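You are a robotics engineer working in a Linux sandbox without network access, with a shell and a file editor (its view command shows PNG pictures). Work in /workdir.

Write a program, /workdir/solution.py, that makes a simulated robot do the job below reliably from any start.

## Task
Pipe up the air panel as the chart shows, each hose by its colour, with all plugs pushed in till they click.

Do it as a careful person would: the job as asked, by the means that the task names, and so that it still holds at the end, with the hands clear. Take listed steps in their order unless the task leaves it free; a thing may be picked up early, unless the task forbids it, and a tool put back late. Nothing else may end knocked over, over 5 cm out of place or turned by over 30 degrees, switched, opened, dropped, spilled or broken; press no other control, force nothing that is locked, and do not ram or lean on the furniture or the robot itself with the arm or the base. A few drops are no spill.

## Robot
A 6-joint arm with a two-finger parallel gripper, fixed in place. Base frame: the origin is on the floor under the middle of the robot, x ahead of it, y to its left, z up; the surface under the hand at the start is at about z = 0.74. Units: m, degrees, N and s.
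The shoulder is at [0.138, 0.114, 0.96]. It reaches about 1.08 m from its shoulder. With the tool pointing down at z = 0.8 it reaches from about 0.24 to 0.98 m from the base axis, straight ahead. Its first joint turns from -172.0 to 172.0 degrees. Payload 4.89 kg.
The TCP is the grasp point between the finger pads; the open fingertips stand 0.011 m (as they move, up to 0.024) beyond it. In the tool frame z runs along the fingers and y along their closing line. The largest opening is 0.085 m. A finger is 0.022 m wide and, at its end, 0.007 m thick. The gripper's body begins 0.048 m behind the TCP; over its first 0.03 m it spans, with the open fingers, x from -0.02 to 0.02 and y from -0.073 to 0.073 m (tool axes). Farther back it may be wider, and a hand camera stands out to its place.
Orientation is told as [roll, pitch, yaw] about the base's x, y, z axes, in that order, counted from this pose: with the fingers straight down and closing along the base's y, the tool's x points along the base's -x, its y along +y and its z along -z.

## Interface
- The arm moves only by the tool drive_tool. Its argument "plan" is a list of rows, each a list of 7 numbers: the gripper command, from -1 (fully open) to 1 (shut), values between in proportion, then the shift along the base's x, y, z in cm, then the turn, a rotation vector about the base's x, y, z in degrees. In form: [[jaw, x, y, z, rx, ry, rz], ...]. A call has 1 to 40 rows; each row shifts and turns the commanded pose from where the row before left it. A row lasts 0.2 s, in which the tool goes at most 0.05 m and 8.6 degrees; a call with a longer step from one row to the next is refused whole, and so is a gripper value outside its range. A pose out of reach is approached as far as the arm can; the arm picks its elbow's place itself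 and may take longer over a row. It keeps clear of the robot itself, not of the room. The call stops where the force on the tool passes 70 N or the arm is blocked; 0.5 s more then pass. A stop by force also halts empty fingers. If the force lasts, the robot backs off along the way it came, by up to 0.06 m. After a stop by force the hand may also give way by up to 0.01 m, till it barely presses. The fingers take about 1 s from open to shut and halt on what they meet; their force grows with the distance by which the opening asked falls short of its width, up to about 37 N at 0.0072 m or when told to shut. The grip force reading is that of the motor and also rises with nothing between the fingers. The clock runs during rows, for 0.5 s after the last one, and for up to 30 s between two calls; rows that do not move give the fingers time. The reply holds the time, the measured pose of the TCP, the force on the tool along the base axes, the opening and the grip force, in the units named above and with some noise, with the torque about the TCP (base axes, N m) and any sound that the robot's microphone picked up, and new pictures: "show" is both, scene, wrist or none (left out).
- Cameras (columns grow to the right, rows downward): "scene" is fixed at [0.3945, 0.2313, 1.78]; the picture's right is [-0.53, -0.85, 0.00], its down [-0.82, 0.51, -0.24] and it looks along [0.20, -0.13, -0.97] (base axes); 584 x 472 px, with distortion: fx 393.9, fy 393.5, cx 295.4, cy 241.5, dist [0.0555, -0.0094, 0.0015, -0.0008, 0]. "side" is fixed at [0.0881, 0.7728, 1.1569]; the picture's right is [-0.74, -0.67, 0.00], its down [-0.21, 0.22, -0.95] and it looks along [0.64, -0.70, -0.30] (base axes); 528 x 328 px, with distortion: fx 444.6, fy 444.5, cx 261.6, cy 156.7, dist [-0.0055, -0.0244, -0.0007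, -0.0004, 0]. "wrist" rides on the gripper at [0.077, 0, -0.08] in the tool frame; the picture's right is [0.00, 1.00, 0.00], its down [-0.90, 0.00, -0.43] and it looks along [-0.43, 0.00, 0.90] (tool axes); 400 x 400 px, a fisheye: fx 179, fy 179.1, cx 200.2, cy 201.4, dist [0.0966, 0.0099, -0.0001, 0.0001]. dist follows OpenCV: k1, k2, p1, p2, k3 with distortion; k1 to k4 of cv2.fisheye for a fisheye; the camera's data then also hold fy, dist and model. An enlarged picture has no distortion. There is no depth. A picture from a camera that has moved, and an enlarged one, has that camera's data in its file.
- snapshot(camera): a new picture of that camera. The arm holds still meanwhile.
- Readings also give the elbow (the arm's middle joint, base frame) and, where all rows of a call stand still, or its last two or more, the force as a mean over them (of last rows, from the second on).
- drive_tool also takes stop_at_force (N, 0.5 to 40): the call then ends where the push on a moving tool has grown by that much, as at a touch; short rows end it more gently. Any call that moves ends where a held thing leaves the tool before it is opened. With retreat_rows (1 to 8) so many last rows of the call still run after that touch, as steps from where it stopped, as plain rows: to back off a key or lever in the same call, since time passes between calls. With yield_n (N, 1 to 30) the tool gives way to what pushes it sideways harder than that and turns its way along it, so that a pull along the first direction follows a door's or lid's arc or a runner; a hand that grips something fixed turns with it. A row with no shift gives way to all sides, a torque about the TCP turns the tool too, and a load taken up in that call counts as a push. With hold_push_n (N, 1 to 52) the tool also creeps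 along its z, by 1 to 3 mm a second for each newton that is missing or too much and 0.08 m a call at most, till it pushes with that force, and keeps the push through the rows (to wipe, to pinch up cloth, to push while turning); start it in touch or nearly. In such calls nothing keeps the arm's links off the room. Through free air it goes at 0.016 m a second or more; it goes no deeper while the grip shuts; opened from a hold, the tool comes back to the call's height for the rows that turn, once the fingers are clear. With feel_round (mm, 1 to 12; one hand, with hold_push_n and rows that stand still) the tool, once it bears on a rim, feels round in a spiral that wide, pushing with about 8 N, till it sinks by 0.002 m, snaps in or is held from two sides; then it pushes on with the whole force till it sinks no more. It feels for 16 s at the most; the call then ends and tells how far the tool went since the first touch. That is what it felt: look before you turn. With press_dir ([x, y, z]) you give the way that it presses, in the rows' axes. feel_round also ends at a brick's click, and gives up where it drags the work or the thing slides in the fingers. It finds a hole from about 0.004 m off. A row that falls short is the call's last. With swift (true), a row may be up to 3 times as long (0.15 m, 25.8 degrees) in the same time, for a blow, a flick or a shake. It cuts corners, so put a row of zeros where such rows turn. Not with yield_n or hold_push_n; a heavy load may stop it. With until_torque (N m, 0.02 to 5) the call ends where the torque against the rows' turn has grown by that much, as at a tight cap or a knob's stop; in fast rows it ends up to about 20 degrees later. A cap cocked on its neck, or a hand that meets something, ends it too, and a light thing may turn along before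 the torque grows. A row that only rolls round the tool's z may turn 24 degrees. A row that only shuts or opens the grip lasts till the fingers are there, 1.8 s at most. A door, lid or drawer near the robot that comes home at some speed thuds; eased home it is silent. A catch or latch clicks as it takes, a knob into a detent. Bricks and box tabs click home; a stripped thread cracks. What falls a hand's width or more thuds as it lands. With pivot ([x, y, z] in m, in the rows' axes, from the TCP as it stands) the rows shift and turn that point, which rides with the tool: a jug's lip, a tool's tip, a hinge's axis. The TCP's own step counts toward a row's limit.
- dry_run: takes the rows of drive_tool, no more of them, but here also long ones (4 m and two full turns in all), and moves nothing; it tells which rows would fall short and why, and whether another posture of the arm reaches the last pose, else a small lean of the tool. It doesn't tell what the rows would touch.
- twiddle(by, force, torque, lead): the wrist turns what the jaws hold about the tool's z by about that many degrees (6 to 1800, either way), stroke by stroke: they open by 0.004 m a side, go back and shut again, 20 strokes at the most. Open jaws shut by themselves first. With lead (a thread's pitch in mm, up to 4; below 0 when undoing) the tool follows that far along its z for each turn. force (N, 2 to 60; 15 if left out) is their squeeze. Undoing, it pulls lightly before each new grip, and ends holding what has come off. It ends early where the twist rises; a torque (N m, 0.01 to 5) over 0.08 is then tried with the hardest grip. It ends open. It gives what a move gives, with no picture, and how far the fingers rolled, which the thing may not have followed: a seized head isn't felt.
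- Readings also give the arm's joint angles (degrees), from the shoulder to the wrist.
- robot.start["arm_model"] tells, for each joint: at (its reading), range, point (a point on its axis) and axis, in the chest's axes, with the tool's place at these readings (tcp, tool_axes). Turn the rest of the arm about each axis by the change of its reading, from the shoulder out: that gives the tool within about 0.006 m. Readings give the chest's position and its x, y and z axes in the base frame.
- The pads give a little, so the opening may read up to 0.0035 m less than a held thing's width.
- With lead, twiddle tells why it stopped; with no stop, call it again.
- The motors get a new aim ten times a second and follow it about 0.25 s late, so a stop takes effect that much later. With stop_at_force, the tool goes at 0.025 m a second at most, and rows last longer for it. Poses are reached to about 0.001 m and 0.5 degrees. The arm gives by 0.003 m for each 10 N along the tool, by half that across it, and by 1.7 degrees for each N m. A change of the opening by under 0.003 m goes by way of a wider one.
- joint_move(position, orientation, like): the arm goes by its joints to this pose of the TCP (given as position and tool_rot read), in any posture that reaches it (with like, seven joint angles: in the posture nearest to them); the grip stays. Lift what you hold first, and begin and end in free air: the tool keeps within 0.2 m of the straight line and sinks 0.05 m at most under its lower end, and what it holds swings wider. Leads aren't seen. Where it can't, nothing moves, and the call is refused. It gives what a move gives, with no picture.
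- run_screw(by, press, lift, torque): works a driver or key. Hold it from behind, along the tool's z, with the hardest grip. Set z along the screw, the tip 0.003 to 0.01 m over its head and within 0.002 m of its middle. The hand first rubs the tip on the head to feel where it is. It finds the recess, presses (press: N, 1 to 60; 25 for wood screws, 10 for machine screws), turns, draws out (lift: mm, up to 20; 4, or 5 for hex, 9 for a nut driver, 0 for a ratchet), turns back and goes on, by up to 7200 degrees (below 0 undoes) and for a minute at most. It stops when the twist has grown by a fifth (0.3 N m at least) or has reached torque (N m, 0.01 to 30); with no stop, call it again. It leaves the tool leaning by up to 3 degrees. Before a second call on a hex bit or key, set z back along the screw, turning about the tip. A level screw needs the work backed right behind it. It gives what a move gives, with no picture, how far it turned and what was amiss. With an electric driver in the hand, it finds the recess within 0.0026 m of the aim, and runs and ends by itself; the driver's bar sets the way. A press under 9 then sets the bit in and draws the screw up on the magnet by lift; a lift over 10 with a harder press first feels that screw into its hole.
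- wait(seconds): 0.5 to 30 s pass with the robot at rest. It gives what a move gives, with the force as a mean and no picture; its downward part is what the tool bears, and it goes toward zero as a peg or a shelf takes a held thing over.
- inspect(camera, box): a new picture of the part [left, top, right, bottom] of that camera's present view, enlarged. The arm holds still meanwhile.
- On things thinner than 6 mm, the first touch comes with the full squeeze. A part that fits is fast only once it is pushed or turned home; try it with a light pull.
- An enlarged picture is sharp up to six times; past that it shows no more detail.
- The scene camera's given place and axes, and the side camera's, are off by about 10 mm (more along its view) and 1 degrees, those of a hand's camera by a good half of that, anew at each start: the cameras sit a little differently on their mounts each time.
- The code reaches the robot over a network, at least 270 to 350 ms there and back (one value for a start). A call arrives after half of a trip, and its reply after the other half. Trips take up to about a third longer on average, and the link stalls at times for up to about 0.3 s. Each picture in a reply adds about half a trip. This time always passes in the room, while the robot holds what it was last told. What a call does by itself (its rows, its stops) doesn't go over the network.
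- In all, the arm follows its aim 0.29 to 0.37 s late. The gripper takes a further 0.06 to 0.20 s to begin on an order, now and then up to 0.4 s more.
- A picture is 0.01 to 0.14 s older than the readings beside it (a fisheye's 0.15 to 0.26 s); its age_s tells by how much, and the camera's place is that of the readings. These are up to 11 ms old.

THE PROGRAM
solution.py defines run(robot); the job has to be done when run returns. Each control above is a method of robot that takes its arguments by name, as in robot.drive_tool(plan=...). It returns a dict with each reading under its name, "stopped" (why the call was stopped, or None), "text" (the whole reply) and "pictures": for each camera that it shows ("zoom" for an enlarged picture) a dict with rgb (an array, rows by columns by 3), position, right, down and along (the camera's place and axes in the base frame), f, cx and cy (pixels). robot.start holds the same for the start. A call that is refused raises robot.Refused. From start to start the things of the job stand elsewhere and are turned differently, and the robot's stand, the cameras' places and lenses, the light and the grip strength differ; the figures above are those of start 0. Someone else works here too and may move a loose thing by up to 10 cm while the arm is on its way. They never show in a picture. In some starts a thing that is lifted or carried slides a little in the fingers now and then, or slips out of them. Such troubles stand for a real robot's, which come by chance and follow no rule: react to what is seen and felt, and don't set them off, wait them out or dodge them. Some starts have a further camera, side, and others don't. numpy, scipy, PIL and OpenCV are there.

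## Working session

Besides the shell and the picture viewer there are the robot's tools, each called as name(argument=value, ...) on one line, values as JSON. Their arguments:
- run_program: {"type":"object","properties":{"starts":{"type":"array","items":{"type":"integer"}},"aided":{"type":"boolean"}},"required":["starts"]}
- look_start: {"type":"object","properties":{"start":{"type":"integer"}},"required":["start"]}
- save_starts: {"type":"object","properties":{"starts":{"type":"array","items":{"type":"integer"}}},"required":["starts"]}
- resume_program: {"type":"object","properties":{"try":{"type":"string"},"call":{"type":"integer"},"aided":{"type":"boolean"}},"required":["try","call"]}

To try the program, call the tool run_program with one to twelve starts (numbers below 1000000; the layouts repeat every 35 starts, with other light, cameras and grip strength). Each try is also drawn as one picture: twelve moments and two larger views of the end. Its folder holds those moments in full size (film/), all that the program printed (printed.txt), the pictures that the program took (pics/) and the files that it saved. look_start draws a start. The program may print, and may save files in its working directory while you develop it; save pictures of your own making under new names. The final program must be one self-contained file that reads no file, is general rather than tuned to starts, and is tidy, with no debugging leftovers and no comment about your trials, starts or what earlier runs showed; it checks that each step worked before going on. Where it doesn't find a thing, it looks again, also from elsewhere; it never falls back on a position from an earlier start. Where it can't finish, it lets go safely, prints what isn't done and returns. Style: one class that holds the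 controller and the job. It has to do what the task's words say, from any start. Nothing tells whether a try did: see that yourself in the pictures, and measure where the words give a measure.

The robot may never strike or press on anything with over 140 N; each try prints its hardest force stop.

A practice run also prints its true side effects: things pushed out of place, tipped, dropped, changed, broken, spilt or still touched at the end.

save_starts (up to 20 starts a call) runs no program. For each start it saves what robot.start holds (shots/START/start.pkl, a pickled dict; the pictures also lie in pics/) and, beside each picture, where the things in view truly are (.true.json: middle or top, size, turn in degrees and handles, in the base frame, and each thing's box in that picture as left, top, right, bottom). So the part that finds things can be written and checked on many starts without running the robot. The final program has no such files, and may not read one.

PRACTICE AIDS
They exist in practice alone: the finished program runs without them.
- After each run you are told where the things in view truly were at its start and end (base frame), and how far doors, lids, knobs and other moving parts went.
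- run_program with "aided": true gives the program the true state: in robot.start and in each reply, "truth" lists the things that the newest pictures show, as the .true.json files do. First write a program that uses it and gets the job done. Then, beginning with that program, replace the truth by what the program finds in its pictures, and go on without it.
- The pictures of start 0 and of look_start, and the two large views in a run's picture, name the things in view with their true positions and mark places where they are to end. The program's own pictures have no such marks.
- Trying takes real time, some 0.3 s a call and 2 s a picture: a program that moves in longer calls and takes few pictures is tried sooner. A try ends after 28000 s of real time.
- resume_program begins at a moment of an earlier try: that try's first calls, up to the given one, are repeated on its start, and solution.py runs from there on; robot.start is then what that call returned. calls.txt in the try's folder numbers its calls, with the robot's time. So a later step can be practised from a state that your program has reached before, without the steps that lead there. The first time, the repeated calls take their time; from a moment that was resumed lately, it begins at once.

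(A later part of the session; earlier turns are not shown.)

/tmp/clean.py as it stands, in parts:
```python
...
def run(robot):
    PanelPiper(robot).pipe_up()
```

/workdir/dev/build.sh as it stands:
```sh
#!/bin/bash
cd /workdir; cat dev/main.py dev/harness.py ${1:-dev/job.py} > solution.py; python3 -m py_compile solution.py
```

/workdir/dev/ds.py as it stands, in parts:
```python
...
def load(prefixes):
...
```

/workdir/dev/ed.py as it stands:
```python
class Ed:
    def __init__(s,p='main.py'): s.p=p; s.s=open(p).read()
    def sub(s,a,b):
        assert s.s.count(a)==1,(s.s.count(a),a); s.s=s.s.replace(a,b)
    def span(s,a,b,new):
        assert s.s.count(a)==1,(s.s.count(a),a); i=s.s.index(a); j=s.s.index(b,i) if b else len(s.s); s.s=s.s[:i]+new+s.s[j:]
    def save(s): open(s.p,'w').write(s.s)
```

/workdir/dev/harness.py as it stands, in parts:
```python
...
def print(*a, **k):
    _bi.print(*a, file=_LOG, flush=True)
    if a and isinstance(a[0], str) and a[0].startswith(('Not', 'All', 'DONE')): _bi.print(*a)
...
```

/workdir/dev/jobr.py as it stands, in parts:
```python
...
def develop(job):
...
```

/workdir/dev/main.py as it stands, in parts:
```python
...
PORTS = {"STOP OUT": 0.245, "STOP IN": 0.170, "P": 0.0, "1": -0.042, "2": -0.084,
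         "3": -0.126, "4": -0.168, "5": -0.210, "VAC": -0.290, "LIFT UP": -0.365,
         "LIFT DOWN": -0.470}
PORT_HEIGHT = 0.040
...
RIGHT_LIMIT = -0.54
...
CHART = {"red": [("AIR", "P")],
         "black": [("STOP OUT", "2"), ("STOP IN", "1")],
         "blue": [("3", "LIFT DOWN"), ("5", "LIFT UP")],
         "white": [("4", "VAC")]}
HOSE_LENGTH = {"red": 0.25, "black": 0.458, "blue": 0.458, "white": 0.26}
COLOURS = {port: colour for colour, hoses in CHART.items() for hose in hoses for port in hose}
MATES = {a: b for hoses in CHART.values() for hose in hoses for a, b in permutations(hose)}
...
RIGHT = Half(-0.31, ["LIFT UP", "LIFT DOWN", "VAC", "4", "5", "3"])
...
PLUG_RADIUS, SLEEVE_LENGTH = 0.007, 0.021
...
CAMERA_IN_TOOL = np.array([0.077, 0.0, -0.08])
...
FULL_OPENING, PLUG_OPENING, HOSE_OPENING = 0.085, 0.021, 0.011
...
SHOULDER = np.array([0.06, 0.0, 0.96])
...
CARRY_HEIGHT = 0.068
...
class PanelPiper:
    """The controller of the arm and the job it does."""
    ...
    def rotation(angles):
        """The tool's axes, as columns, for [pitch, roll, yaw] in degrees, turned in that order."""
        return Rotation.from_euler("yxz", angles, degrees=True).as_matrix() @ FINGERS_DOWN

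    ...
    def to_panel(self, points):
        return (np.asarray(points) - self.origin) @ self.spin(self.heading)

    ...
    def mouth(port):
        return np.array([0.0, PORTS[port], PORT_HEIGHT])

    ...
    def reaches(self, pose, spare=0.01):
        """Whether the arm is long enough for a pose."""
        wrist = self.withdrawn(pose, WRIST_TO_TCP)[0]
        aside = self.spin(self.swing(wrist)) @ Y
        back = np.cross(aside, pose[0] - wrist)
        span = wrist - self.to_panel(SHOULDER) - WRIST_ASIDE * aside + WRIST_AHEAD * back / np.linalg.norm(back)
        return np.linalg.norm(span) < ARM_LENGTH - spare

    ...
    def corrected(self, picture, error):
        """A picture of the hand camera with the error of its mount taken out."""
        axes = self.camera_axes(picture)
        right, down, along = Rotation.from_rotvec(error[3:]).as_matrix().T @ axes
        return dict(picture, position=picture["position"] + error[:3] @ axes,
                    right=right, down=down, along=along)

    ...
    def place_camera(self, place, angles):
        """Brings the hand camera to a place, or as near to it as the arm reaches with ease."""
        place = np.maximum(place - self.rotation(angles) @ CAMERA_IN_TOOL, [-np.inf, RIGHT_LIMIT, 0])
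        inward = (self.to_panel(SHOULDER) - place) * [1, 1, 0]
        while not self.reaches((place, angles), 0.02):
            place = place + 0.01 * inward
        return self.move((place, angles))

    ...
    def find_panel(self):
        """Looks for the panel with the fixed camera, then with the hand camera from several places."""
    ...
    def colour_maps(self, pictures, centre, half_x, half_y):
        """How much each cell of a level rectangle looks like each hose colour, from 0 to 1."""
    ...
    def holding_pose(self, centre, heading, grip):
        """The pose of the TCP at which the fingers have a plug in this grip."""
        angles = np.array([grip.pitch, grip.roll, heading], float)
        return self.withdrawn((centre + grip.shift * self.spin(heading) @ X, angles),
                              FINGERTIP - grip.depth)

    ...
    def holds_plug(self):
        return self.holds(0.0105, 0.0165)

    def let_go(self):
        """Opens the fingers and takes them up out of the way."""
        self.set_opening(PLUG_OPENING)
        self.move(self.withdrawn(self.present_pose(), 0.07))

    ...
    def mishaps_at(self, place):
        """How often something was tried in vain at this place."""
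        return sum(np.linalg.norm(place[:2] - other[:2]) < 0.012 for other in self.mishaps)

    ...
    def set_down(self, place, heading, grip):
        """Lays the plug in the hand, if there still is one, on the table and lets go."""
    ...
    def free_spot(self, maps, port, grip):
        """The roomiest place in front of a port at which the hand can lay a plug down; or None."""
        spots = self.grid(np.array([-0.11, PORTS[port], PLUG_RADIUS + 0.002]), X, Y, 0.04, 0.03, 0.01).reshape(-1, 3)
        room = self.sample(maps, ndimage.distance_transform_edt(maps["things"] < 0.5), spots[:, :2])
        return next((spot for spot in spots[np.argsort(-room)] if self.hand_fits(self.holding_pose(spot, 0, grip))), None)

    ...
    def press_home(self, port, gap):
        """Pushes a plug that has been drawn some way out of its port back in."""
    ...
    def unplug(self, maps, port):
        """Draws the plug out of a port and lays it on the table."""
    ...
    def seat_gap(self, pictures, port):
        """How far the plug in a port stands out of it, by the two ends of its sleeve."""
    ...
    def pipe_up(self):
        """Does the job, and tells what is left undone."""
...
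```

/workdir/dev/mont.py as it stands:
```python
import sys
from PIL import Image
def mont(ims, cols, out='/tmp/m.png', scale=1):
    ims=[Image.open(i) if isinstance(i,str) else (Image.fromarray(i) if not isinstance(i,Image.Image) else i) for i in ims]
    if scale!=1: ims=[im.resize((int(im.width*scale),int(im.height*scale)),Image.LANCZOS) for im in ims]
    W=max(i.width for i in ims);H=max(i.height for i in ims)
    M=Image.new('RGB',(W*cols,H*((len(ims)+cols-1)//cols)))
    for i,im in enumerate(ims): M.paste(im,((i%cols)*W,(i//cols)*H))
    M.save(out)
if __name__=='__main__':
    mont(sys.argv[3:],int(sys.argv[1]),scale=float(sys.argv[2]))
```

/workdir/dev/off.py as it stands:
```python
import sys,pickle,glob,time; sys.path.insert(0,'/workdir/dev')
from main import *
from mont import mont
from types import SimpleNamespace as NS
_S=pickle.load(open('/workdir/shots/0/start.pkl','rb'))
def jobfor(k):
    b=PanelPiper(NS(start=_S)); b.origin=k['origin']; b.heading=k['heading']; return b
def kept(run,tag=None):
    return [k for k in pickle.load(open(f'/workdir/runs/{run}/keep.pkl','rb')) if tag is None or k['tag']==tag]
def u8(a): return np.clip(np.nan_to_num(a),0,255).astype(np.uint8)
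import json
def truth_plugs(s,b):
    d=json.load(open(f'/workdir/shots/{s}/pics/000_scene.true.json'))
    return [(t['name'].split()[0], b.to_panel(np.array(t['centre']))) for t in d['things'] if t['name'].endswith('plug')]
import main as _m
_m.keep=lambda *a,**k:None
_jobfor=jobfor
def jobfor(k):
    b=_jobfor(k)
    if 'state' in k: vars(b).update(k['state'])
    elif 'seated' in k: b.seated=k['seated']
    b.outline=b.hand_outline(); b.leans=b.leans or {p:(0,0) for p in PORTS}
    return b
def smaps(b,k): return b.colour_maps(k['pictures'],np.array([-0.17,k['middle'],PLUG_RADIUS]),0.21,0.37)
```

```bash
cd /workdir/dev
python3 - <<'E'
from ed import Ed
e=Ed()
e.sub('''    def place_camera(self, place, angles):
        """Brings the hand camera to a place, or as near to it as the arm reaches with ease."""
        place = np.maximum(place - self.rotation(angles) @ CAMERA_IN_TOOL, [-np.inf, RIGHT_LIMIT, 0])
        inward = (self.to_panel(SHOULDER) - place) * [1, 1, 0]
        while not self.reaches((place, angles), 0.02):
            place = place + 0.01 * inward
        return self.move((place, angles))
''','''    def place_camera(self, place, angles):
        """Brings the hand camera to a place, or as near to it as the arm reaches."""
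        return self.move(self.within_reach(place - self.rotation(angles) @ CAMERA_IN_TOOL, angles))
''')
e.sub('''    def move(self, *poses, step=0.04, **options):
''','''    def within_reach(self, place, angles):
        """The nearest pose at the same height that the arm reaches with ease."""
        place = np.maximum(place, [-np.inf, RIGHT_LIMIT, 0])
        inward = (self.to_panel(SHOULDER) - place) * [1, 1, 0]
        while not self.reaches((place, angles), 0.02):
            place = place + 0.01 * inward
        return place, angles

    def move(self, *poses, step=0.04, **options):
''')
e.sub('''        route += [self.holding_pose(self.mouth(port) - back * X + up * Z, 0, leaning)
                  for back, up in ((0.08, CARRY_HEIGHT - PORT_HEIGHT), (0.055, 0.008))]
        if not self.move(*route, step=0.02, stop_at_force=6):
''','''        if not self.move(*route, *self.approach(port, leaning), step=0.02, stop_at_force=6):
''')
e.sub('''    def plug_in(self, port, grip):
''','''    def approach(self, port, grip):
        """The poses by which a carried plug comes down in front of a port."""
        return [self.holding_pose(self.mouth(port) - back * X + up * Z, 0, grip)
                for back, up in ((0.08, CARRY_HEIGHT - PORT_HEIGHT), (0.055, 0.008))]

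    def plug_in(self, port, grip):
''')
e.sub('''    def take_from_port(self, port, gap):
''','''    # --------------------------------------------------------------- mending

    def take_from_port(self, port, gap):
''')
e.span('''    def unplug(self, maps, port):
''','''    # --------------------------------------------------------------- the job''','''    def unplug(self, maps, port, lift=0.0):
        """Draws the plug out of a port and lays it on the table.

        With a lift it raises the hose by that much instead, and plugs it in again.
        """
        grip = self.take_from_port(port, self.gaps.pop(port, 0))
        spot = self.free_spot(maps, port, grip._replace(roll=0))
        out = self.holding_pose(self.mouth(port) - 0.055 * X, 0, grip)
        if spot is None or not self.holds_plug() or not self.move(out, step=0.003, stop_at_force=20):
            self.let_go()
            return
        self.seated.remove(port)
        if lift:
            self.move(self.within_reach(out[0] - 0.04 * X + lift * Z, out[1]), step=0.02, stop_at_force=6)
            if self.move(*self.approach(port, grip), step=0.02, stop_at_force=6) and self.plug_in(port, grip):
                self.let_go()
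                return
        self.set_down(spot, 0, grip._replace(roll=0))

    def untangle(self, maps, port):
        """Frees the hose of a port: takes it off its valve and lifts it clear by its other plug."""
        # The red hose is fixed at one end, so for it the long hose that spans it comes out.
        valve, outer = sorted(CHART["black"][0] if port == "P" else (port, MATES[port]))
        if valve in self.seated:
            self.unplug(maps, valve)
        if outer in self.seated and valve not in self.seated:
            self.unplug(maps, outer, lift=HOSE_LENGTH[COLOURS[outer]])

    def mend(self, maps, ports):
        """Presses these plugs home again; one that keeps creeping out is pulled at by a tangle."""
        if pulled := [port for port in ports if self.mishaps_at(self.mouth(port)) == 2]:
            self.untangle(maps, pulled[0])
        for port in ports:
            if port in self.gaps:
                self.press_home(port, self.gaps.pop(port))

''')
e.span('''            mendable = [port for port in half.ports''','''            colours = {COLOURS[port]''','''            maps = self.colour_maps(pictures, np.array([-0.17, middle, PLUG_RADIUS]), 0.21, 0.37)
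            mendable = [port for port in half.ports if self.mishaps_at(self.mouth(port)) < 5]
            if proud := [port for port in mendable if port in self.gaps]:
                self.mend(maps, proud)
                continue
''')
e.sub('''                    nearness if port in ("STOP OUT", "LIFT DOWN") else 1 - nearness)
''','''                    nearness if port in OUTERMOST else 1 - nearness)
                # A long hose that is carried out over a short one would wind round it.
                if COLOURS[port] in SHORT and not self.seated.intersection(OUTERMOST, due):
                    rank += 2
''')
e.sub('''COLOURS[port] in ("red", "white") and''','''COLOURS[port] in SHORT and''')
e.sub('''# The long spans are closed last''','''SHORT, OUTERMOST = ("red", "white"), ("STOP OUT", "LIFT DOWN")
# The long spans are closed last''')
e.save()
E
grep -n -A7 'def survey' main.py; cat job_wrong.py jobr.py rs.py
```

```text
960:    def survey(self, middle):
961-        """Pictures of one half of the table."""
962-        self.place_camera(np.array([-0.19, middle, 0.38]), [0, 0, 0])
963-        pictures = [self.look(self.grid(np.array([-0.14, middle + side, 0.0]), X, Y, 0.18, 0.18, 0.18))
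964-                    for side in (-0.175, 0.175)]
965-        keep('survey', self, pictures=pictures, middle=middle)  #DEV
966-        return pictures
967-
# test of the repair: until two ends of a colour are seated, a wrong pairing is believed
_pair = PanelPiper.pair_up
def _wrong(self, ends, ways):
    r = _pair(self, ends, ways); c = ends[0].colour; n = sum(e.centre[2] == PORT_HEIGHT for e in ends)
    done = vars(self).setdefault('spoilt', set())
    if len(ends) == 4 and n >= (2 if c == 'black' else 4): done.add(c)
    if len(ends) == 4 and c not in done and n >= 1:
        ports = [p for h in CHART[c] for p in h if p in self.seated]; ports += [None] * (4 - len(ports))
        bad = [p for _, p in r[1:] if not self.misplaced(c, ports, p)]
        if bad: return [(0, bad[0])] + [(20, p) for _, p in r if p != bad[0]]
    return r
PanelPiper.pair_up = _wrong
def develop(job):
    job.pipe_up()
RESUME=b'gASVbC0AAAAAAAB9lCiMBm9yaWdpbpSMFm51bXB5Ll9jb3JlLm11bHRpYXJyYXmUjAxfcmVjb25zdHJ1Y3SUk5SMBW51bXB5lIwHbmRhcnJheZSTlEsAhZRDAWKUh5RSlChLAUsDhZRoBYwFZHR5cGWUk5SMAmY4lImIh5RSlChLA4wBPJROTk5K/////0r/////SwB0lGKJQxj8WQqroyvpP3bEONlTn9E/SHulYX2w5z+UdJRijAdoZWFkaW5nlGgCjAZzY2FsYXKUk5RoDowCZjiUiYiHlFKUKEsDaBJOTk5K/////0r/////SwB0lGJDCFDgtnhhhKC/lIaUUpSMDGNhbWVyYV9lcnJvcpRoBGgHSwCFlGgJh5RSlChLAUsGhZRoEYlDMDvQDkGGbkO//0gjQhvzVz/8sJB+vY1yv5vcfatrmoU/9sLpjhLSfL8PaU1U3qSHP5R0lGKMA2phd5RHP+AwMDAwMDCMA2FpbZRoBGgHSwCFlGgJh5RSlChLAUsDhZRoEYlDGP/vMQapj+U/tEAAPf0Uor8QurQO9aDwP5R0lGKMBmFuZ2xlc5RoBGgHSwCFlGgJh5RSlChLAUsDhZRoEYlDGNhxXUaM67G/31UQ933rsb8kR2yW/sesv5R0lGKMBGxlbnOUfZQojAhwb3NpdGlvbpRoBGgHSwCFlGgJh5RSlChLAUsDhZRoDowCZjiUiYiHlFKUKEsDaBJOTk5K/////0r/////SwB0lGKJQxiX/5B++zrIPx+F61G4Htk/bcX+snvy8T+UdJRijAVyaWdodJRoBGgHSwCFlGgJh5RSlChLAUsDhZRoP4lDGPyp8dJNYlA/AAAAAAAA8D8tQxzr4jYaP5R0lGKMBGRvd26UaARoB0sAhZRoCYeUUpQoSwFLA4WUaD+JQxj/If32deDsP/yp8dJNYlC/p3nHKTqS2z+UdJRijAVhbG9uZ5RoBGgHSwCFlGgJh5RSlChLAUsDhZRoP4lDGKd5xyk6kts/LUMc6+I2Or//If32deDsv5R0lGKMAWaUR0BmYAAAAAAAjAJjeJRHQGkGZmZmZmaMAmN5lEdAaSzMzMzMzYwCZnmUR0BmYzMzMzMzjARkaXN0lGgEaAdLAIWUaAmHlFKUKEsBSwSFlGg/iUMgXynLEMe6uD/129eBc0aEPy1DHOviNhq/LUMc6+I2Gj+UdJRijAVtb2RlbJSMB2Zpc2hleWWUjAVhZ2Vfc5RHP8ZmZmZmZmaMA3JnYpRNkAFNkAFLA4eUdYwJbGVuc19heGVzlGgEaAdLAIWUaAmHlFKUKEsBSwNLA4aUaBGJQ0j8qfHSTWJQvwAAAAAAAPA/LUMc6+I2Gr//If32deDsv/yp8dJNYlC/p3nHKTqS27+neccpOpLbvy1DHOviNjq//yH99nXg7D+UdJRijAxyZWFkaW5nX2JpYXOUaARoB0sAhZRoCYeUUpQoSwFLA4W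UaBGJQxgAAAAAAACAvADMf0i/fU2/ACBVMCqpM7+UdJRijAZzZWF0ZWSUj5QojAEzlIwBMZSMA1ZBQ5SMATWUjAdTVE9QIElOlIwHTElGVCBVUJSMA0FJUpSMATSUjAFQlIwBMpSMCFNUT1AgT1VUlIwJTElGVCBET1dOlJCMCHBhaXJpbmdzlH2UKIwFYmxhY2uUaARoB0sAhZRoCYeUUpQoSwFLBEsDhpRoEYlDYIts5/up8ZK/XI/C9Shczz97FK5H4XqkP4ts5/up8ZK/w/UoXI/CxT97FK5H4XqkP4ts5/up8ZK/Gy/dJAaBpb97FK5H4XqkP4ts5/up8ZK/Gy/dJAaBtb97FK5H4XqkP5R0lGJoBGgHSwCFlGgJh5RSlChLAUsESwSGlGgRiUOAXcPHTXdQb0DNKQ7mUmJwQG2NM3cOX2FApLYknmFuUkDNKQ7mUmJwQPw6MYXS1nBALwbAI6JGVUD4vtjnZsViQG2NM3cOX2FALwbAI6JGVUCS6o5mdd1uQD4uPwx3THBApLYknmFuUkD4vtjnZsViQD4uPwx3THBARUYFAjEOa0CUdJRihpSMBGJsdWWUaARoB0sAhZRoCYeUUpQoSwFLBEsDhpRoEYlDYIts5/up8ZK/FK5H4XoU3r97FK5H4XqkP4ts5/up8ZK/4XoUrkfhyr97FK5H4XqkP4ts5/up8ZK/XI/C9Shc1797FK5H4XqkP4ts5/up8ZK/VOOlm8QgwL97FK5H4XqkP5R0lGJoBGgHSwCFlGgJh5RSlChLAUsESwSGlGgRiUOAz8NamTwzb0CdYZu9uetpQOo9gq5qxGBAXlcDOF0kQUCdYZu9uetpQIeewgPHcWZAxsfw1xtiRUAJiLZa+vVfQOo9gq5qxGBAxsfw1xtiRUCbwIJiMBJqQAPxRLf6w2lAXlcDOF0kQUAJiLZa+vVfQAPxRLf6w2lA9iWgrW82cECUdJRihpR1jAdtaXNoYXBzlF2UKGgEaAdLAIWUaAmHlFKUKEsBSwOFlGgRiUMY9Id6wXehu79+U3GXT2DYvwAAAAAAAAAAlHSUYmgEaAdLAIWUaAmHlFKUKEsBSwOFlGgRiUMYOLTIdr6fur9jO99PjZfWv3npJjEIrHw/lHSUYmgEaAdLAIWUaAmHlFKUKEsBSwOFlGgRiUMY4wx2kg80y7+GSzHiyYfYvwAAAAAAAAAAlHSUYmgEaAdLAIWUaAmHlFKUKEsBSwOFlGgRiUMY1XjpJjEIzL9jO99PjZfWv3npJjEIrHw/lHSUYmgEaAdLAIWUaAmHlFKUKEsBSwOFlGgRiUMYEFg5tMh2vr/gzvdT46WbP3npJjEIrHw/lHSUYmi+aARoB0sAhZRoCYeUUpQoSwFLA4WUaBGJQxgyPrsYAdbBv2JgoluTi6g/AAAAAAAAAACUdJRiaARoB0sAhZRoCYeUUpQoSwFLA4WUaBGJQxgQWDm0yHa+v4DpJjEIrJw/eekmMQisfD+UdJRiaARoB0sAhZRoCYeUUpQoSwFLA4WUaBGJQxiCpWHfIPfCv9ihmdsyCa4/AAAAAAAAAACUdJRiaARoB0sAhZRoCYeUUpQoSwFLA4WUaBGJQxhg5dAi2/m+v7kehetRuJ4/eekmMQisfD+UdJRiZYwFbGVhbnOUfZQoaIJLAEsAhpRofEsASwCGlGiASwBLAIaUaHlLAEsAhpRogUsASwCGlGh4SwBLAIaUaH9LAEsAhpRoe0sASwCGlGh6SwBLAIaUaH1LAEsAhpRog0sASwCGlHWMB291dGxpbmWUaARoB0sAhZRoCYeUUpQoSwFNfQFLA4aUaBGJQrgjAAC6SQwCK4eGvzvfT42XbpK/B/AWSFD8mD+6SQwCK4eGvzvfT42XboK/B/AWSFD8mD+6SQwCK4eGvzvfT42XboI/B/AWSFD8mD+6SQwCK4eGvzvfT42XbpI/B/AWSFD8mD8AAAAAAAAAADvfT42XbpK/B/AWSFD8mD8AAAAAAAAAADvfT42XboK/B/AWSFD8mD8AAAAAAAAAADvfT42XboI/B/AWSFD8mD8AAAAAAAAAADvfT42XbpI/B/AWSFD8mD+6SQwCK4eGPzvfT42XbpK/B/AWSFD8mD+6SQwCK4eGPzvfT42XboK/B/AWSFD8mD+6SQwCK4eGPzvfT42XboI/B/AWSFD8mD+6SQwCK4eGPzvfT42XbpI/B/AWSFD8mD+6SQwCK4eGvx+7CFkKYJO/6Gor9pfdkz+6SQwCK4eGvx+7CFkKYIO/6Gor9pfdkz+6SQwCK4eGvx+7CFkKYIM/6Gor9pfdkz+6SQwCK4eGvx+7CFkKYJM/6Gor9pfdkz8AAAAAAAAAAB+7CFkKYJO/6Gor9pfdkz8AAAAAAAAAAB+7CFk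KYIO/6Gor9pfdkz8AAAAAAAAAAB+7CFkKYIM/6Gor9pfdkz8AAAAAAAAAAB+7CFkKYJM/6Gor9pfdkz+6SQwCK4eGPx+7CFkKYJO/6Gor9pfdkz+6SQwCK4eGPx+7CFkKYIO/6Gor9pfdkz+6SQwCK4eGPx+7CFkKYIM/6Gor9pfdkz+6SQwCK4eGPx+7CFkKYJM/6Gor9pfdkz+6SQwCK4eGvwOXwSR9UZS/k8t/SL99jT+6SQwCK4eGvwOXwSR9UYS/k8t/SL99jT+6SQwCK4eGvwOXwSR9UYQ/k8t/SL99jT+6SQwCK4eGvwOXwSR9UZQ/k8t/SL99jT8AAAAAAAAAAAOXwSR9UZS/k8t/SL99jT8AAAAAAAAAAAOXwSR9UYS/k8t/SL99jT8AAAAAAAAAAAOXwSR9UYQ/k8t/SL99jT8AAAAAAAAAAAOXwSR9UZQ/k8t/SL99jT+6SQwCK4eGPwOXwSR9UZS/k8t/SL99jT+6SQwCK4eGPwOXwSR9UYS/k8t/SL99jT+6SQwCK4eGPwOXwSR9UYQ/k8t/SL99jT+6SQwCK4eGPwOXwSR9UZQ/k8t/SL99jT+6SQwCK4eGv+dyevDvQpW/VsGopE5Agz+6SQwCK4eGv+dyevDvQoW/VsGopE5Agz+6SQwCK4eGv+dyevDvQoU/VsGopE5Agz+6SQwCK4eGv+dyevDvQpU/VsGopE5Agz8AAAAAAAAAAOdyevDvQpW/VsGopE5Agz8AAAAAAAAAAOdyevDvQoW/VsGopE5Agz8AAAAAAAAAAOdyevDvQoU/VsGopE5Agz8AAAAAAAAAAOdyevDvQpU/VsGopE5Agz+6SQwCK4eGP+dyevDvQpW/VsGopE5Agz+6SQwCK4eGP+dyevDvQoW/VsGopE5Agz+6SQwCK4eGP+dyevDvQoU/VsGopE5Agz+6SQwCK4eGP+dyevDvQpU/VsGopE5Agz+6SQwCK4eGv8tOM7xiNJa/MG6jAbwFcj+6SQwCK4eGv8tOM7xiNIa/MG6jAbwFcj+6SQwCK4eGv8tOM7xiNIY/MG6jAbwFcj+6SQwCK4eGv8tOM7xiNJY/MG6jAbwFcj8AAAAAAAAAAMtOM7xiNJa/MG6jAbwFcj8AAAAAAAAAAMtOM7xiNIa/MG6jAbwFcj8AAAAAAAAAAMtOM7xiNIY/MG6jAbwFcj8AAAAAAAAAAMtOM7xiNJY/MG6jAbwFcj+6SQwCK4eGP8tOM7xiNJa/MG6jAbwFcj+6SQwCK4eGP8tOM7xiNIa/MG6jAbwFcj+6SQwCK4eGP8tOM7xiNIY/MG6jAbwFcj+6SQwCK4eGP8tOM7xiNJY/MG6jAbwFcj+6SQwCK4eGv7Aq7IfVJZe/YDJVMCqpQ7+6SQwCK4eGv7Aq7IfVJYe/YDJVMCqpQ7+6SQwCK4eGv7Aq7IfVJYc/YDJVMCqpQ7+6SQwCK4eGv7Aq7IfVJZc/YDJVMCqpQ78AAAAAAAAAALAq7IfVJZe/YDJVMCqpQ78AAAAAAAAAALAq7IfVJYe/YDJVMCqpQ78AAAAAAAAAALAq7IfVJYc/YDJVMCqpQ78AAAAAAAAAALAq7IfVJZc/YDJVMCqpQ7+6SQwCK4eGP7Aq7IfVJZe/YDJVMCqpQ7+6SQwCK4eGP7Aq7IfVJYe/YDJVMCqpQ7+6SQwCK4eGP7Aq7IfVJYc/YDJVMCqpQ7+6SQwCK4eGP7Aq7IfVJZc/YDJVMCqpQ7+6SQwCK4eGv5QGpVNIF5i/xLq4jQbwdr+6SQwCK4eGv5QGpVNIF4i/xLq4jQbwdr+6SQwCK4eGv5QGpVNIF4g/xLq4jQbwdr+6SQwCK4eGv5QGpVNIF5g/xLq4jQbwdr8AAAAAAAAAAJQGpVNIF5i/xLq4jQbwdr8AAAAAAAAAAJQGpVNIF4i/xLq4jQbwdr8AAAAAAAAAAJQGpVNIF4g/xLq4jQbwdr8AAAAAAAAAAJQGpVNIF5g/xLq4jQbwdr+6SQwCK4eGP5QGpVNIF5i/xLq4jQbwdr+6SQwCK4eGP5QGpVNIF4i/xLq4jQbwdr+6SQwCK4eGP5QGpVNIF4g/xLq4jQbwdr+6SQwCK4eGP5QGpVNIF5g/xLq4jQbwdr+6SQwCK4eGv3jiXR+7CJm/omez6nO1hb+6SQwCK4eGv3jiXR+7CIm/omez6nO1hb+6SQwCK4eGv3jiXR+7CIk/omez6nO1hb+6SQwCK4eGv3jiXR+7CJk/omez6nO1hb8AAAAAAAAAAHjiXR+7CJm/omez6nO1hb8AAAAAAAAAAHjiXR+7CIm/omez6nO1hb8AAAAAAAAAAHjiXR+7CIk/omez6nO1hb8AAAAAAAAAAHjiXR+7CJk/omez6nO1hb+6SQwCK4eGP3jiXR+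7CJm/omez6nO1hb+6SQwCK4eGP3jiXR+7CIm/omez6nO1hb+6SQwCK4eGP3jiXR+7CIk/omez6nO1hb+6SQwCK4eGP3jiXR+7CJk/omez6nO1hb+6SQwCK4eGv9rO91PjpZu/3nGKjuTyj7+6SQwCK4eGv9rO91PjpYu/3nGKjuTyj7+6SQwCK4eGv9rO91PjpYs/3nGKjuTyj7+6SQwCK4eGv9rO91PjpZs/3nGKjuTyj78AAAAAAAAAANrO91PjpZu/3nGKjuTyj78AAAAAAAAAANrO91PjpYu/3nGKjuTyj78AAAAAAAAAANrO91PjpYs/3nGKjuTyj78AAAAAAAAAANrO91PjpZs/3nGKjuTyj7+6SQwCK4eGP9rO91PjpZu/3nGKjuTyj7+6SQwCK4eGP9rO91PjpYu/3nGKjuTyj7+6SQwCK4eGP9rO91PjpYs/3nGKjuTyj7+6SQwCK4eGP9rO91PjpZs/3nGKjuTyj7+6SQwCK4eGv/yp8dJNYqC/Db4wmSoYlb+6SQwCK4eGv/yp8dJNYpC/Db4wmSoYlb+6SQwCK4eGv/yp8dJNYpA/Db4wmSoYlb+6SQwCK4eGv/yp8dJNYqA/Db4wmSoYlb8AAAAAAAAAAPyp8dJNYqC/Db4wmSoYlb8AAAAAAAAAAPyp8dJNYpC/Db4wmSoYlb8AAAAAAAAAAPyp8dJNYpA/Db4wmSoYlb8AAAAAAAAAAPyp8dJNYqA/Db4wmSoYlb+6SQwCK4eGP/yp8dJNYqC/Db4wmSoYlb+6SQwCK4eGP/yp8dJNYpC/Db4wmSoYlb+6SQwCK4eGP/yp8dJNYpA/Db4wmSoYlb+6SQwCK4eGP/yp8dJNYqA/Db4wmSoYlb97FK5H4XqUv4ts5/up8aK/LUMc6+I2mr97FK5H4XqUv4ts5/up8ZK/LUMc6+I2mr97FK5H4XqUv4ts5/up8ZI/LUMc6+I2mr97FK5H4XqUv4ts5/up8aI/LUMc6+I2mr8AAAAAAAAAAIts5/up8aK/LUMc6+I2mr8AAAAAAAAAAIts5/up8ZK/LUMc6+I2mr8AAAAAAAAAAIts5/up8ZI/LUMc6+I2mr8AAAAAAAAAAIts5/up8aI/LUMc6+I2mr97FK5H4XqUP4ts5/up8aK/LUMc6+I2mr97FK5H4XqUP4ts5/up8ZK/LUMc6+I2mr97FK5H4XqUP4ts5/up8ZI/LUMc6+I2mr97FK5H4XqUP4ts5/up8aI/LUMc6+I2mr97FK5H4XqUv6Xi7MNn2KW/S8gHPZtVn797FK5H4XqUv6Xi7MNn2JW/S8gHPZtVn797FK5H4XqUv6Xi7MNn2JU/S8gHPZtVn797FK5H4XqUv6Xi7MNn2KU/S8gHPZtVn78AAAAAAAAAAKXi7MNn2KW/S8gHPZtVn78AAAAAAAAAAKXi7MNn2JW/S8gHPZtVn78AAAAAAAAAAKXi7MNn2JU/S8gHPZtVn78AAAAAAAAAAKXi7MNn2KU/S8gHPZtVn797FK5H4XqUP6Xi7MNn2KW/S8gHPZtVn797FK5H4XqUP6Xi7MNn2JW/S8gHPZtVn797FK5H4XqUP6Xi7MNn2JU/S8gHPZtVn797FK5H4XqUP6Xi7MNn2KU/S8gHPZtVn797FK5H4XqUv75Y8oslv6i/tKZ5xyk6or97FK5H4XqUv75Y8oslv5i/tKZ5xyk6or97FK5H4XqUv75Y8oslv5g/tKZ5xyk6or97FK5H4XqUv75Y8oslv6g/tKZ5xyk6or8AAAAAAAAAAL5Y8oslv6i/tKZ5xyk6or8AAAAAAAAAAL5Y8oslv5i/tKZ5xyk6or8AAAAAAAAAAL5Y8oslv5g/tKZ5xyk6or8AAAAAAAAAAL5Y8oslv6g/tKZ5xyk6or97FK5H4XqUP75Y8oslv6i/tKZ5xyk6or97FK5H4XqUP75Y8oslv5i/tKZ5xyk6or97FK5H4XqUP75Y8oslv5g/tKZ5xyk6or97FK5H4XqUP75Y8oslv6g/tKZ5xyk6or97FK5H4XqUv9nO91Pjpau/RGlv8IXJpL97FK5H4XqUv9nO91PjpZu/RGlv8IXJpL97FK5H4XqUv9nO91PjpZs/RGlv8IXJpL97FK5H4XqUv9nO91Pjpas/RGlv8IXJpL8AAAAAAAAAANnO91Pjpau/RGlv8IXJpL8AAAAAAAAAANnO91PjpZu/RGlv8IXJpL8AAAAAAAAAANnO91PjpZs/RGlv8IXJpL8AAAAAAAAAANnO91Pjpas/RGlv8IXJpL97FK5H4XqUP9nO91Pjpau/RGlv8IXJpL97FK5H4XqUP9nO91PjpZu/RGlv8IXJpL97FK5H4XqUP9nO91PjpZs/RGlv8IXJpL97FK5H4XqUP9nO91P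jpas/RGlv8IXJpL97FK5H4XqUv8l2vp8aL62/1CtlGeJYp797FK5H4XqUv8l2vp8aL52/1CtlGeJYp797FK5H4XqUv8l2vp8aL50/1CtlGeJYp797FK5H4XqUv8l2vp8aL60/1CtlGeJYp78AAAAAAAAAAMl2vp8aL62/1CtlGeJYp78AAAAAAAAAAMl2vp8aL52/1CtlGeJYp78AAAAAAAAAAMl2vp8aL50/1CtlGeJYp78AAAAAAAAAAMl2vp8aL60/1CtlGeJYp797FK5H4XqUP8l2vp8aL62/1CtlGeJYp797FK5H4XqUP8l2vp8aL52/1CtlGeJYp797FK5H4XqUP8l2vp8aL50/1CtlGeJYp797FK5H4XqUP8l2vp8aL60/1CtlGeJYp797FK5H4XqUv7gehetRuK6/Yu5aQj7oqb97FK5H4XqUv7gehetRuJ6/Yu5aQj7oqb97FK5H4XqUv7gehetRuJ4/Yu5aQj7oqb97FK5H4XqUv7gehetRuK4/Yu5aQj7oqb8AAAAAAAAAALgehetRuK6/Yu5aQj7oqb8AAAAAAAAAALgehetRuJ6/Yu5aQj7oqb8AAAAAAAAAALgehetRuJ4/Yu5aQj7oqb8AAAAAAAAAALgehetRuK4/Yu5aQj7oqb97FK5H4XqUP7gehetRuK6/Yu5aQj7oqb97FK5H4XqUP7gehetRuJ6/Yu5aQj7oqb97FK5H4XqUP7gehetRuJ4/Yu5aQj7oqb97FK5H4XqUP7gehetRuK4/Yu5aQj7oqb97FK5H4XqUv1TjpZvEILC/8rBQa5p3rL97FK5H4XqUv1TjpZvEIKC/8rBQa5p3rL97FK5H4XqUv1TjpZvEIKA/8rBQa5p3rL97FK5H4XqUv1TjpZvEILA/8rBQa5p3rL8AAAAAAAAAAFTjpZvEILC/8rBQa5p3rL8AAAAAAAAAAFTjpZvEIKC/8rBQa5p3rL8AAAAAAAAAAFTjpZvEIKA/8rBQa5p3rL8AAAAAAAAAAFTjpZvEILA/8rBQa5p3rL97FK5H4XqUP1TjpZvEILC/8rBQa5p3rL97FK5H4XqUP1TjpZvEIKC/8rBQa5p3rL97FK5H4XqUP1TjpZvEIKA/8rBQa5p3rL97FK5H4XqUP1TjpZvEILA/8rBQa5p3rL97FK5H4XqUv0w3iUFg5bC/gnNGlPYGr797FK5H4XqUv0w3iUFg5aC/gnNGlPYGr797FK5H4XqUv0w3iUFg5aA/gnNGlPYGr797FK5H4XqUv0w3iUFg5bA/gnNGlPYGr78AAAAAAAAAAEw3iUFg5bC/gnNGlPYGr78AAAAAAAAAAEw3iUFg5aC/gnNGlPYGr78AAAAAAAAAAEw3iUFg5aA/gnNGlPYGr78AAAAAAAAAAEw3iUFg5bA/gnNGlPYGr797FK5H4XqUP0w3iUFg5bC/gnNGlPYGr797FK5H4XqUP0w3iUFg5aC/gnNGlPYGr797FK5H4XqUP0w3iUFg5aA/gnNGlPYGr797FK5H4XqUP0w3iUFg5bA/gnNGlPYGr797FK5H4XqUv0w3iUFg5bC/CBueXinLsL97FK5H4XqUv0w3iUFg5aC/CBueXinLsL97FK5H4XqUv0w3iUFg5aA/CBueXinLsL97FK5H4XqUv0w3iUFg5bA/CBueXinLsL8AAAAAAAAAAEw3iUFg5bC/CBueXinLsL8AAAAAAAAAAEw3iUFg5aC/CBueXinLsL8AAAAAAAAAAEw3iUFg5aA/CBueXinLsL8AAAAAAAAAAEw3iUFg5bA/CBueXinLsL97FK5H4XqUP0w3iUFg5bC/CBueXinLsL97FK5H4XqUP0w3iUFg5aC/CBueXinLsL97FK5H4XqUP0w3iUFg5aA/CBueXinLsL97FK5H4XqUP0w3iUFg5bA/CBueXinLsL97FK5H4XqUv0w3iUFg5bC/UPwYc9cSsr97FK5H4XqUv0w3iUFg5aC/UPwYc9cSsr97FK5H4XqUv0w3iUFg5aA/UPwYc9cSsr97FK5H4XqUv0w3iUFg5bA/UPwYc9cSsr8AAAAAAAAAAEw3iUFg5bC/UPwYc9cSsr8AAAAAAAAAAEw3iUFg5aC/UPwYc9cSsr8AAAAAAAAAAEw3iUFg5aA/UPwYc9cSsr8AAAAAAAAAAEw3iUFg5bA/UPwYc9cSsr97FK5H4XqUP0w3iUFg5bC/UPwYc9cSsr97FK5H4XqUP0w3iUFg5aC/UPwYc9cSsr97FK5H4XqUP0w3iUFg5aA/UPwYc9cSsr97FK5H4XqUP0w3iUFg5bA/UPwYc9cSsr97FK5H4XqUv0w3iUFg5bC/mN2Th4Vas797FK5H4XqUv0w3iUFg5aC/mN2Th4Vas797FK5H4XqUv0w3iUF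g5aA/mN2Th4Vas797FK5H4XqUv0w3iUFg5bA/mN2Th4Vas78AAAAAAAAAAEw3iUFg5bC/mN2Th4Vas78AAAAAAAAAAEw3iUFg5aC/mN2Th4Vas78AAAAAAAAAAEw3iUFg5aA/mN2Th4Vas78AAAAAAAAAAEw3iUFg5bA/mN2Th4Vas797FK5H4XqUP0w3iUFg5bC/mN2Th4Vas797FK5H4XqUP0w3iUFg5aC/mN2Th4Vas797FK5H4XqUP0w3iUFg5aA/mN2Th4Vas797FK5H4XqUP0w3iUFg5bA/mN2Th4Vas797FK5H4XqUv0w3iUFg5bC/374OnDOitL97FK5H4XqUv0w3iUFg5aC/374OnDOitL97FK5H4XqUv0w3iUFg5aA/374OnDOitL97FK5H4XqUv0w3iUFg5bA/374OnDOitL8AAAAAAAAAAEw3iUFg5bC/374OnDOitL8AAAAAAAAAAEw3iUFg5aC/374OnDOitL8AAAAAAAAAAEw3iUFg5aA/374OnDOitL8AAAAAAAAAAEw3iUFg5bA/374OnDOitL97FK5H4XqUP0w3iUFg5bC/374OnDOitL97FK5H4XqUP0w3iUFg5aC/374OnDOitL97FK5H4XqUP0w3iUFg5aA/374OnDOitL97FK5H4XqUP0w3iUFg5bA/374OnDOitL97FK5H4XqUv0w3iUFg5bC/J6CJsOHptb97FK5H4XqUv0w3iUFg5aC/J6CJsOHptb97FK5H4XqUv0w3iUFg5aA/J6CJsOHptb97FK5H4XqUv0w3iUFg5bA/J6CJsOHptb8AAAAAAAAAAEw3iUFg5bC/J6CJsOHptb8AAAAAAAAAAEw3iUFg5aC/J6CJsOHptb8AAAAAAAAAAEw3iUFg5aA/J6CJsOHptb8AAAAAAAAAAEw3iUFg5bA/J6CJsOHptb97FK5H4XqUP0w3iUFg5bC/J6CJsOHptb97FK5H4XqUP0w3iUFg5aC/J6CJsOHptb97FK5H4XqUP0w3iUFg5aA/J6CJsOHptb97FK5H4XqUP0w3iUFg5bA/J6CJsOHptb97FK5H4XqUv0w3iUFg5bC/b4EExY8xt797FK5H4XqUv0w3iUFg5aC/b4EExY8xt797FK5H4XqUv0w3iUFg5aA/b4EExY8xt797FK5H4XqUv0w3iUFg5bA/b4EExY8xt78AAAAAAAAAAEw3iUFg5bC/b4EExY8xt78AAAAAAAAAAEw3iUFg5aC/b4EExY8xt78AAAAAAAAAAEw3iUFg5aA/b4EExY8xt78AAAAAAAAAAEw3iUFg5bA/b4EExY8xt797FK5H4XqUP0w3iUFg5bC/b4EExY8xt797FK5H4XqUP0w3iUFg5aC/b4EExY8xt797FK5H4XqUP0w3iUFg5aA/b4EExY8xt797FK5H4XqUP0w3iUFg5bA/b4EExY8xt797FK5H4XqUv0w3iUFg5bC/tmJ/2T15uL97FK5H4XqUv0w3iUFg5aC/tmJ/2T15uL97FK5H4XqUv0w3iUFg5aA/tmJ/2T15uL97FK5H4XqUv0w3iUFg5bA/tmJ/2T15uL8AAAAAAAAAAEw3iUFg5bC/tmJ/2T15uL8AAAAAAAAAAEw3iUFg5aC/tmJ/2T15uL8AAAAAAAAAAEw3iUFg5aA/tmJ/2T15uL8AAAAAAAAAAEw3iUFg5bA/tmJ/2T15uL97FK5H4XqUP0w3iUFg5bC/tmJ/2T15uL97FK5H4XqUP0w3iUFg5aC/tmJ/2T15uL97FK5H4XqUP0w3iUFg5aA/tmJ/2T15uL97FK5H4XqUP0w3iUFg5bA/tmJ/2T15uL97FK5H4XqUv0w3iUFg5bC//kP67evAub97FK5H4XqUv0w3iUFg5aC//kP67evAub97FK5H4XqUv0w3iUFg5aA//kP67evAub97FK5H4XqUv0w3iUFg5bA//kP67evAub8AAAAAAAAAAEw3iUFg5bC//kP67evAub8AAAAAAAAAAEw3iUFg5aC//kP67evAub8AAAAAAAAAAEw3iUFg5aA//kP67evAub8AAAAAAAAAAEw3iUFg5bA//kP67evAub97FK5H4XqUP0w3iUFg5bC//kP67evAub97FK5H4XqUP0w3iUFg5aC//kP67evAub97FK5H4XqUP0w3iUFg5aA//kP67evAub97FK5H4XqUP0w3iUFg5bA//kP67evAub97FK5H4XqUv0w3iUFg5bC/RiV1ApoIu797FK5H4XqUv0w3iUFg5aC/RiV1ApoIu797FK5H4XqUv0w3iUFg5aA/RiV1ApoIu797FK5H4XqUv0w3iUFg5bA/RiV1ApoIu78AAAAAAAAAAEw3iUFg5bC/RiV1ApoIu78AAAAAAAAAAEw3iUF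g5aC/RiV1ApoIu78AAAAAAAAAAEw3iUFg5aA/RiV1ApoIu78AAAAAAAAAAEw3iUFg5bA/RiV1ApoIu797FK5H4XqUP0w3iUFg5bC/RiV1ApoIu797FK5H4XqUP0w3iUFg5aC/RiV1ApoIu797FK5H4XqUP0w3iUFg5aA/RiV1ApoIu797FK5H4XqUP0w3iUFg5bA/RiV1ApoIu797FK5H4XqUv0w3iUFg5bC/jgbwFkhQvL97FK5H4XqUv0w3iUFg5aC/jgbwFkhQvL97FK5H4XqUv0w3iUFg5aA/jgbwFkhQvL97FK5H4XqUv0w3iUFg5bA/jgbwFkhQvL8AAAAAAAAAAEw3iUFg5bC/jgbwFkhQvL8AAAAAAAAAAEw3iUFg5aC/jgbwFkhQvL8AAAAAAAAAAEw3iUFg5aA/jgbwFkhQvL8AAAAAAAAAAEw3iUFg5bA/jgbwFkhQvL97FK5H4XqUP0w3iUFg5bC/jgbwFkhQvL97FK5H4XqUP0w3iUFg5aC/jgbwFkhQvL97FK5H4XqUP0w3iUFg5aA/jgbwFkhQvL97FK5H4XqUP0w3iUFg5bA/jgbwFkhQvL97FK5H4XqUv0w3iUFg5bC/1udqK/aXvb97FK5H4XqUv0w3iUFg5aC/1udqK/aXvb97FK5H4XqUv0w3iUFg5aA/1udqK/aXvb97FK5H4XqUv0w3iUFg5bA/1udqK/aXvb8AAAAAAAAAAEw3iUFg5bC/1udqK/aXvb8AAAAAAAAAAEw3iUFg5aC/1udqK/aXvb8AAAAAAAAAAEw3iUFg5aA/1udqK/aXvb8AAAAAAAAAAEw3iUFg5bA/1udqK/aXvb97FK5H4XqUP0w3iUFg5bC/1udqK/aXvb97FK5H4XqUP0w3iUFg5aC/1udqK/aXvb97FK5H4XqUP0w3iUFg5aA/1udqK/aXvb97FK5H4XqUP0w3iUFg5bA/1udqK/aXvb97FK5H4XqUv0w3iUFg5bC/HMnlP6Tfvr97FK5H4XqUv0w3iUFg5aC/HMnlP6Tfvr97FK5H4XqUv0w3iUFg5aA/HMnlP6Tfvr97FK5H4XqUv0w3iUFg5bA/HMnlP6Tfvr8AAAAAAAAAAEw3iUFg5bC/HMnlP6Tfvr8AAAAAAAAAAEw3iUFg5aC/HMnlP6Tfvr8AAAAAAAAAAEw3iUFg5aA/HMnlP6Tfvr8AAAAAAAAAAEw3iUFg5bA/HMnlP6Tfvr97FK5H4XqUP0w3iUFg5bC/HMnlP6Tfvr97FK5H4XqUP0w3iUFg5aC/HMnlP6Tfvr97FK5H4XqUP0w3iUFg5aA/HMnlP6Tfvr97FK5H4XqUP0w3iUFg5bA/HMnlP6Tfvr97FK5H4XqUv0w3iUFg5bC/MlUwKqkTwL97FK5H4XqUv0w3iUFg5aC/MlUwKqkTwL97FK5H4XqUv0w3iUFg5aA/MlUwKqkTwL97FK5H4XqUv0w3iUFg5bA/MlUwKqkTwL8AAAAAAAAAAEw3iUFg5bC/MlUwKqkTwL8AAAAAAAAAAEw3iUFg5aC/MlUwKqkTwL8AAAAAAAAAAEw3iUFg5aA/MlUwKqkTwL8AAAAAAAAAAEw3iUFg5bA/MlUwKqkTwL97FK5H4XqUP0w3iUFg5bC/MlUwKqkTwL97FK5H4XqUP0w3iUFg5aC/MlUwKqkTwL97FK5H4XqUP0w3iUFg5aA/MlUwKqkTwL97FK5H4XqUP0w3iUFg5bA/MlUwKqkTwL+4HoXrUbiuv5qZmZmZmZm/J6CJsOHptb+4HoXrUbiuvwAAAAAAAAAAJ6CJsOHptb+4HoXrUbiuv5qZmZmZmZk/J6CJsOHptb+kcD0K16OwP5qZmZmZmZm/J6CJsOHptb+kcD0K16OwPwAAAAAAAAAAJ6CJsOHptb+kcD0K16OwP5qZmZmZmZk/J6CJsOHptb9KDAIrhxa5P5qZmZmZmZm/J6CJsOHptb9KDAIrhxa5PwAAAAAAAAAAJ6CJsOHptb9KDAIrhxa5P5qZmZmZmZk/J6CJsOHptb+UdJRidS4='
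def develop(job):
    job.leans = job.leans or {port: job.lean_for(port) for port in PORTS}
    
    for port in ("1", "2"):
        grip = Grip(-0.002, 0.008, *job.leans[port])
        job.take(job.holding_pose(job.mouth(port) - COLLAR * X, 0, grip), PLUG_OPENING)
        here, a = job.present_pose()
        for k in range(1, 9):
            job.move((here - 0.001 * k * X, a)); job.aim[0] = job.to_base(here - 0.001 * k * X)[0] + job.reading_bias[0]
        job.move((here + 0.008 * X, a), step=0.002, stop_at_force=17)
        job.let_go()
# rs.py RUN SURVEY_CALL 'python line(s) for develop' : builds solution.py to resume before that survey; prints the call to resume at
from off import *
import base64,re,subprocess,ast
run,call=sys.argv[1],int(sys.argv[2]); s=int(run.split('start')[1])
k=[k for k in kept(run,'survey') if k['call']==call][0]
lens=json.load(open(f'/workdir/runs/{run}/pics/000_wrist.json')) if False else None
st=pickle.load(open(f'/workdir/shots/{s}/start.pkl','rb')); b=PanelPiper(NS(start=st))
state={q:v for q,v in vars(b).items() if q not in ('robot','reply')}
state['lens']=dict(state['lens'],rgb=state['lens']['rgb'].shape)
if 'state' in k: state.update(k['state'])
else:
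    l=open(f'/workdir/runs/{run}/log.txt').read(); e=re.search(r'calib \[.*?\] \S+ \[(.*?)\]',l).group(1)
    state.update(origin=k['origin'],heading=k['heading'],seated=k['seated'],camera_error=np.array(e.split(),float)/1000,jaw=1-2*.024/.085)
open('/workdir/dev/jobr.py','w').write(f"RESUME={base64.b64encode(pickle.dumps(state))!r}\ndef develop(job):\n    job.leans = job.leans or {{port: job.lean_for(port) for port in PORTS}}\n    {sys.argv[3]}\n")
subprocess.run(['/workdir/dev/build.sh','dev/jobr.py']); print('resume',run,'call',call-2)
```

save_starts(starts=[307])

```text
shots/307: start.pkl, pics/000_scene.true.json, pics/000_wrist.true.json, pics/000_side.true.json
```

```bash
cd /workdir/dev; cat > rs307.py <<'E'
from off import *
import base64,subprocess
from PIL import Image
st=pickle.load(open('/workdir/shots/307/start.pkl','rb')); b=PanelPiper(NS(start=st))
def pic(n):
    d=json.load(open(f'/workdir/runs/031_start307/pics/{n:03d}_zoom.json')); d={k:np.array(v) if isinstance(v,list) else v for k,v in d.items()}
    d['rgb']=np.array(Image.open(f'/workdir/runs/031_start307/pics/{n:03d}_zoom.png').convert('RGB')); return d
it=iter([4,6,9,11,14,16,19,21])
b.zoom=lambda p:pic(next(it)); b.place_camera=lambda *a:True
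print(b.find_panel(),b.origin,b.heading)
del b.zoom,b.place_camera
b.seated=set(PORTS)|{'AIR'}; b.jaw=1-2*PLUG_OPENING/FULL_OPENING; b.mishaps=[]
print({p:round(1000*b.seat_gap([b.corrected(pic(n),b.camera_error) for n in (427,428)],p),2) for p in RIGHT.ports})
state={q:v for q,v in vars(b).items() if q not in ('robot','reply')}
state['lens']=dict(state['lens'],rgb=state['lens']['rgb'].shape)
open('/workdir/dev/jobr.py','w').write(f"RESUME={base64.b64encode(pickle.dumps(state))!r}\ndef develop(job):\n    job.find_panel=lambda: True\n    job.pipe_up()\n".replace("job.find_panel=","PanelPiper.find_panel=").replace("lambda: True","lambda s: True"))
subprocess.run(['/workdir/dev/build.sh','dev/jobr.py'])
E
python3 rs307.py
```

```text
calib [2, 6, 3, 0, 4, 4, 4, 4] 0.22 [-4.7 -2.3  3.3 -1.2 -1.6  1.2] [0.8357 0.2746 0.7402] 0.03
True [0.83569148 0.27461529 0.7401641 ] 0.027309826440260112
{'LIFT UP': np.float64(1.0), 'LIFT DOWN': np.float64(1.5), 'VAC': np.float64(1.75), '4': np.float64(1.0), '5': np.float64(0.5), '3': np.float64(0.75)}
```

resume_program(try="031_start307", call=383)

```text
start 307: the program ran to its end; ended at 1844 s after 323 calls; force stops 0; side effects: none; picture: runs/033_start307/film.png
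truly, at the start (base frame, m): black air hose middle [0.672, 0.455, 0.743]; black hose plug middle [0.614, 0.33, 0.747], turned 163.0 degrees; black hose plug middle [0.668, 0.317, 0.747], turned 166.0 degrees; black air hose middle [0.736, 0.542, 0.744]; black hose plug middle [0.75, 0.418, 0.747], turned 25.0 degrees; black hose plug middle [0.793, 0.407, 0.747], turned 16.0 degrees; blue air hose middle [0.544, -0.153, 0.731]; blue hose plug middle [0.583, -0.021, 0.747], turned 149.0 degrees; blue hose plug middle [0.632, -0.05, 0.747], turned 148.0 degrees; white air hose middle [0.687, 0.068, 0.743]; white hose plug middle [0.65, 0.147, 0.747], turned -60.0 degrees; white hose plug middle [0.706, 0.153, 0.747], turned -93.0 degrees; blue air hose middle [0.739, -0.075, 0.743]; blue hose plug middle [0.674, 0.048, 0.747], turned 148.0 degrees; blue hose plug middle [0.727, 0.064, 0.747], turned -136.0 degrees; red air hose middle [0.768, 0.29, 0.746]
truly, at the end (base frame, m): black air hose middle [0.721, 0.357, 0.759]; black hose plug middle [0.824, 0.191, 0.78], turned 91.0 degrees; black hose plug middle [0.824, 0.52, 0.78], turned -91.0 degrees; black air hose middle [0.717, 0.337, 0.758]; black hose plug middle [0.824, 0.445, 0.78], turned 97.0 degrees; black hose plug middle [0.824, 0.233, 0.78], turned 91.0 degrees; blue air hose middle [0.696, -0.025, 0.754]; blue hose plug middle [0.824, 0.065, 0.78], turned -91.0 degrees; blue hose plug middle [0.824, -0.09, 0.78], turned -95.0 degrees; white air hose middle [0.76, 0.045, 0.765]; white hose plug middle [0.823, -0.014, 0.779], turned -108.0 degrees; white hose plug middle [0.823, 0.106, 0.78], turned -89.0 degrees; blue air hose middle [0.725, -0.025, 0.758]; blue hose plug middle [0.824, 0.149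, 0.78], turned 87.0 degrees; blue hose plug middle [0.824, -0.195, 0.78], turned 109.0 degrees; red air hose middle [0.769, 0.314, 0.756]
All hoses are plugged in.
```

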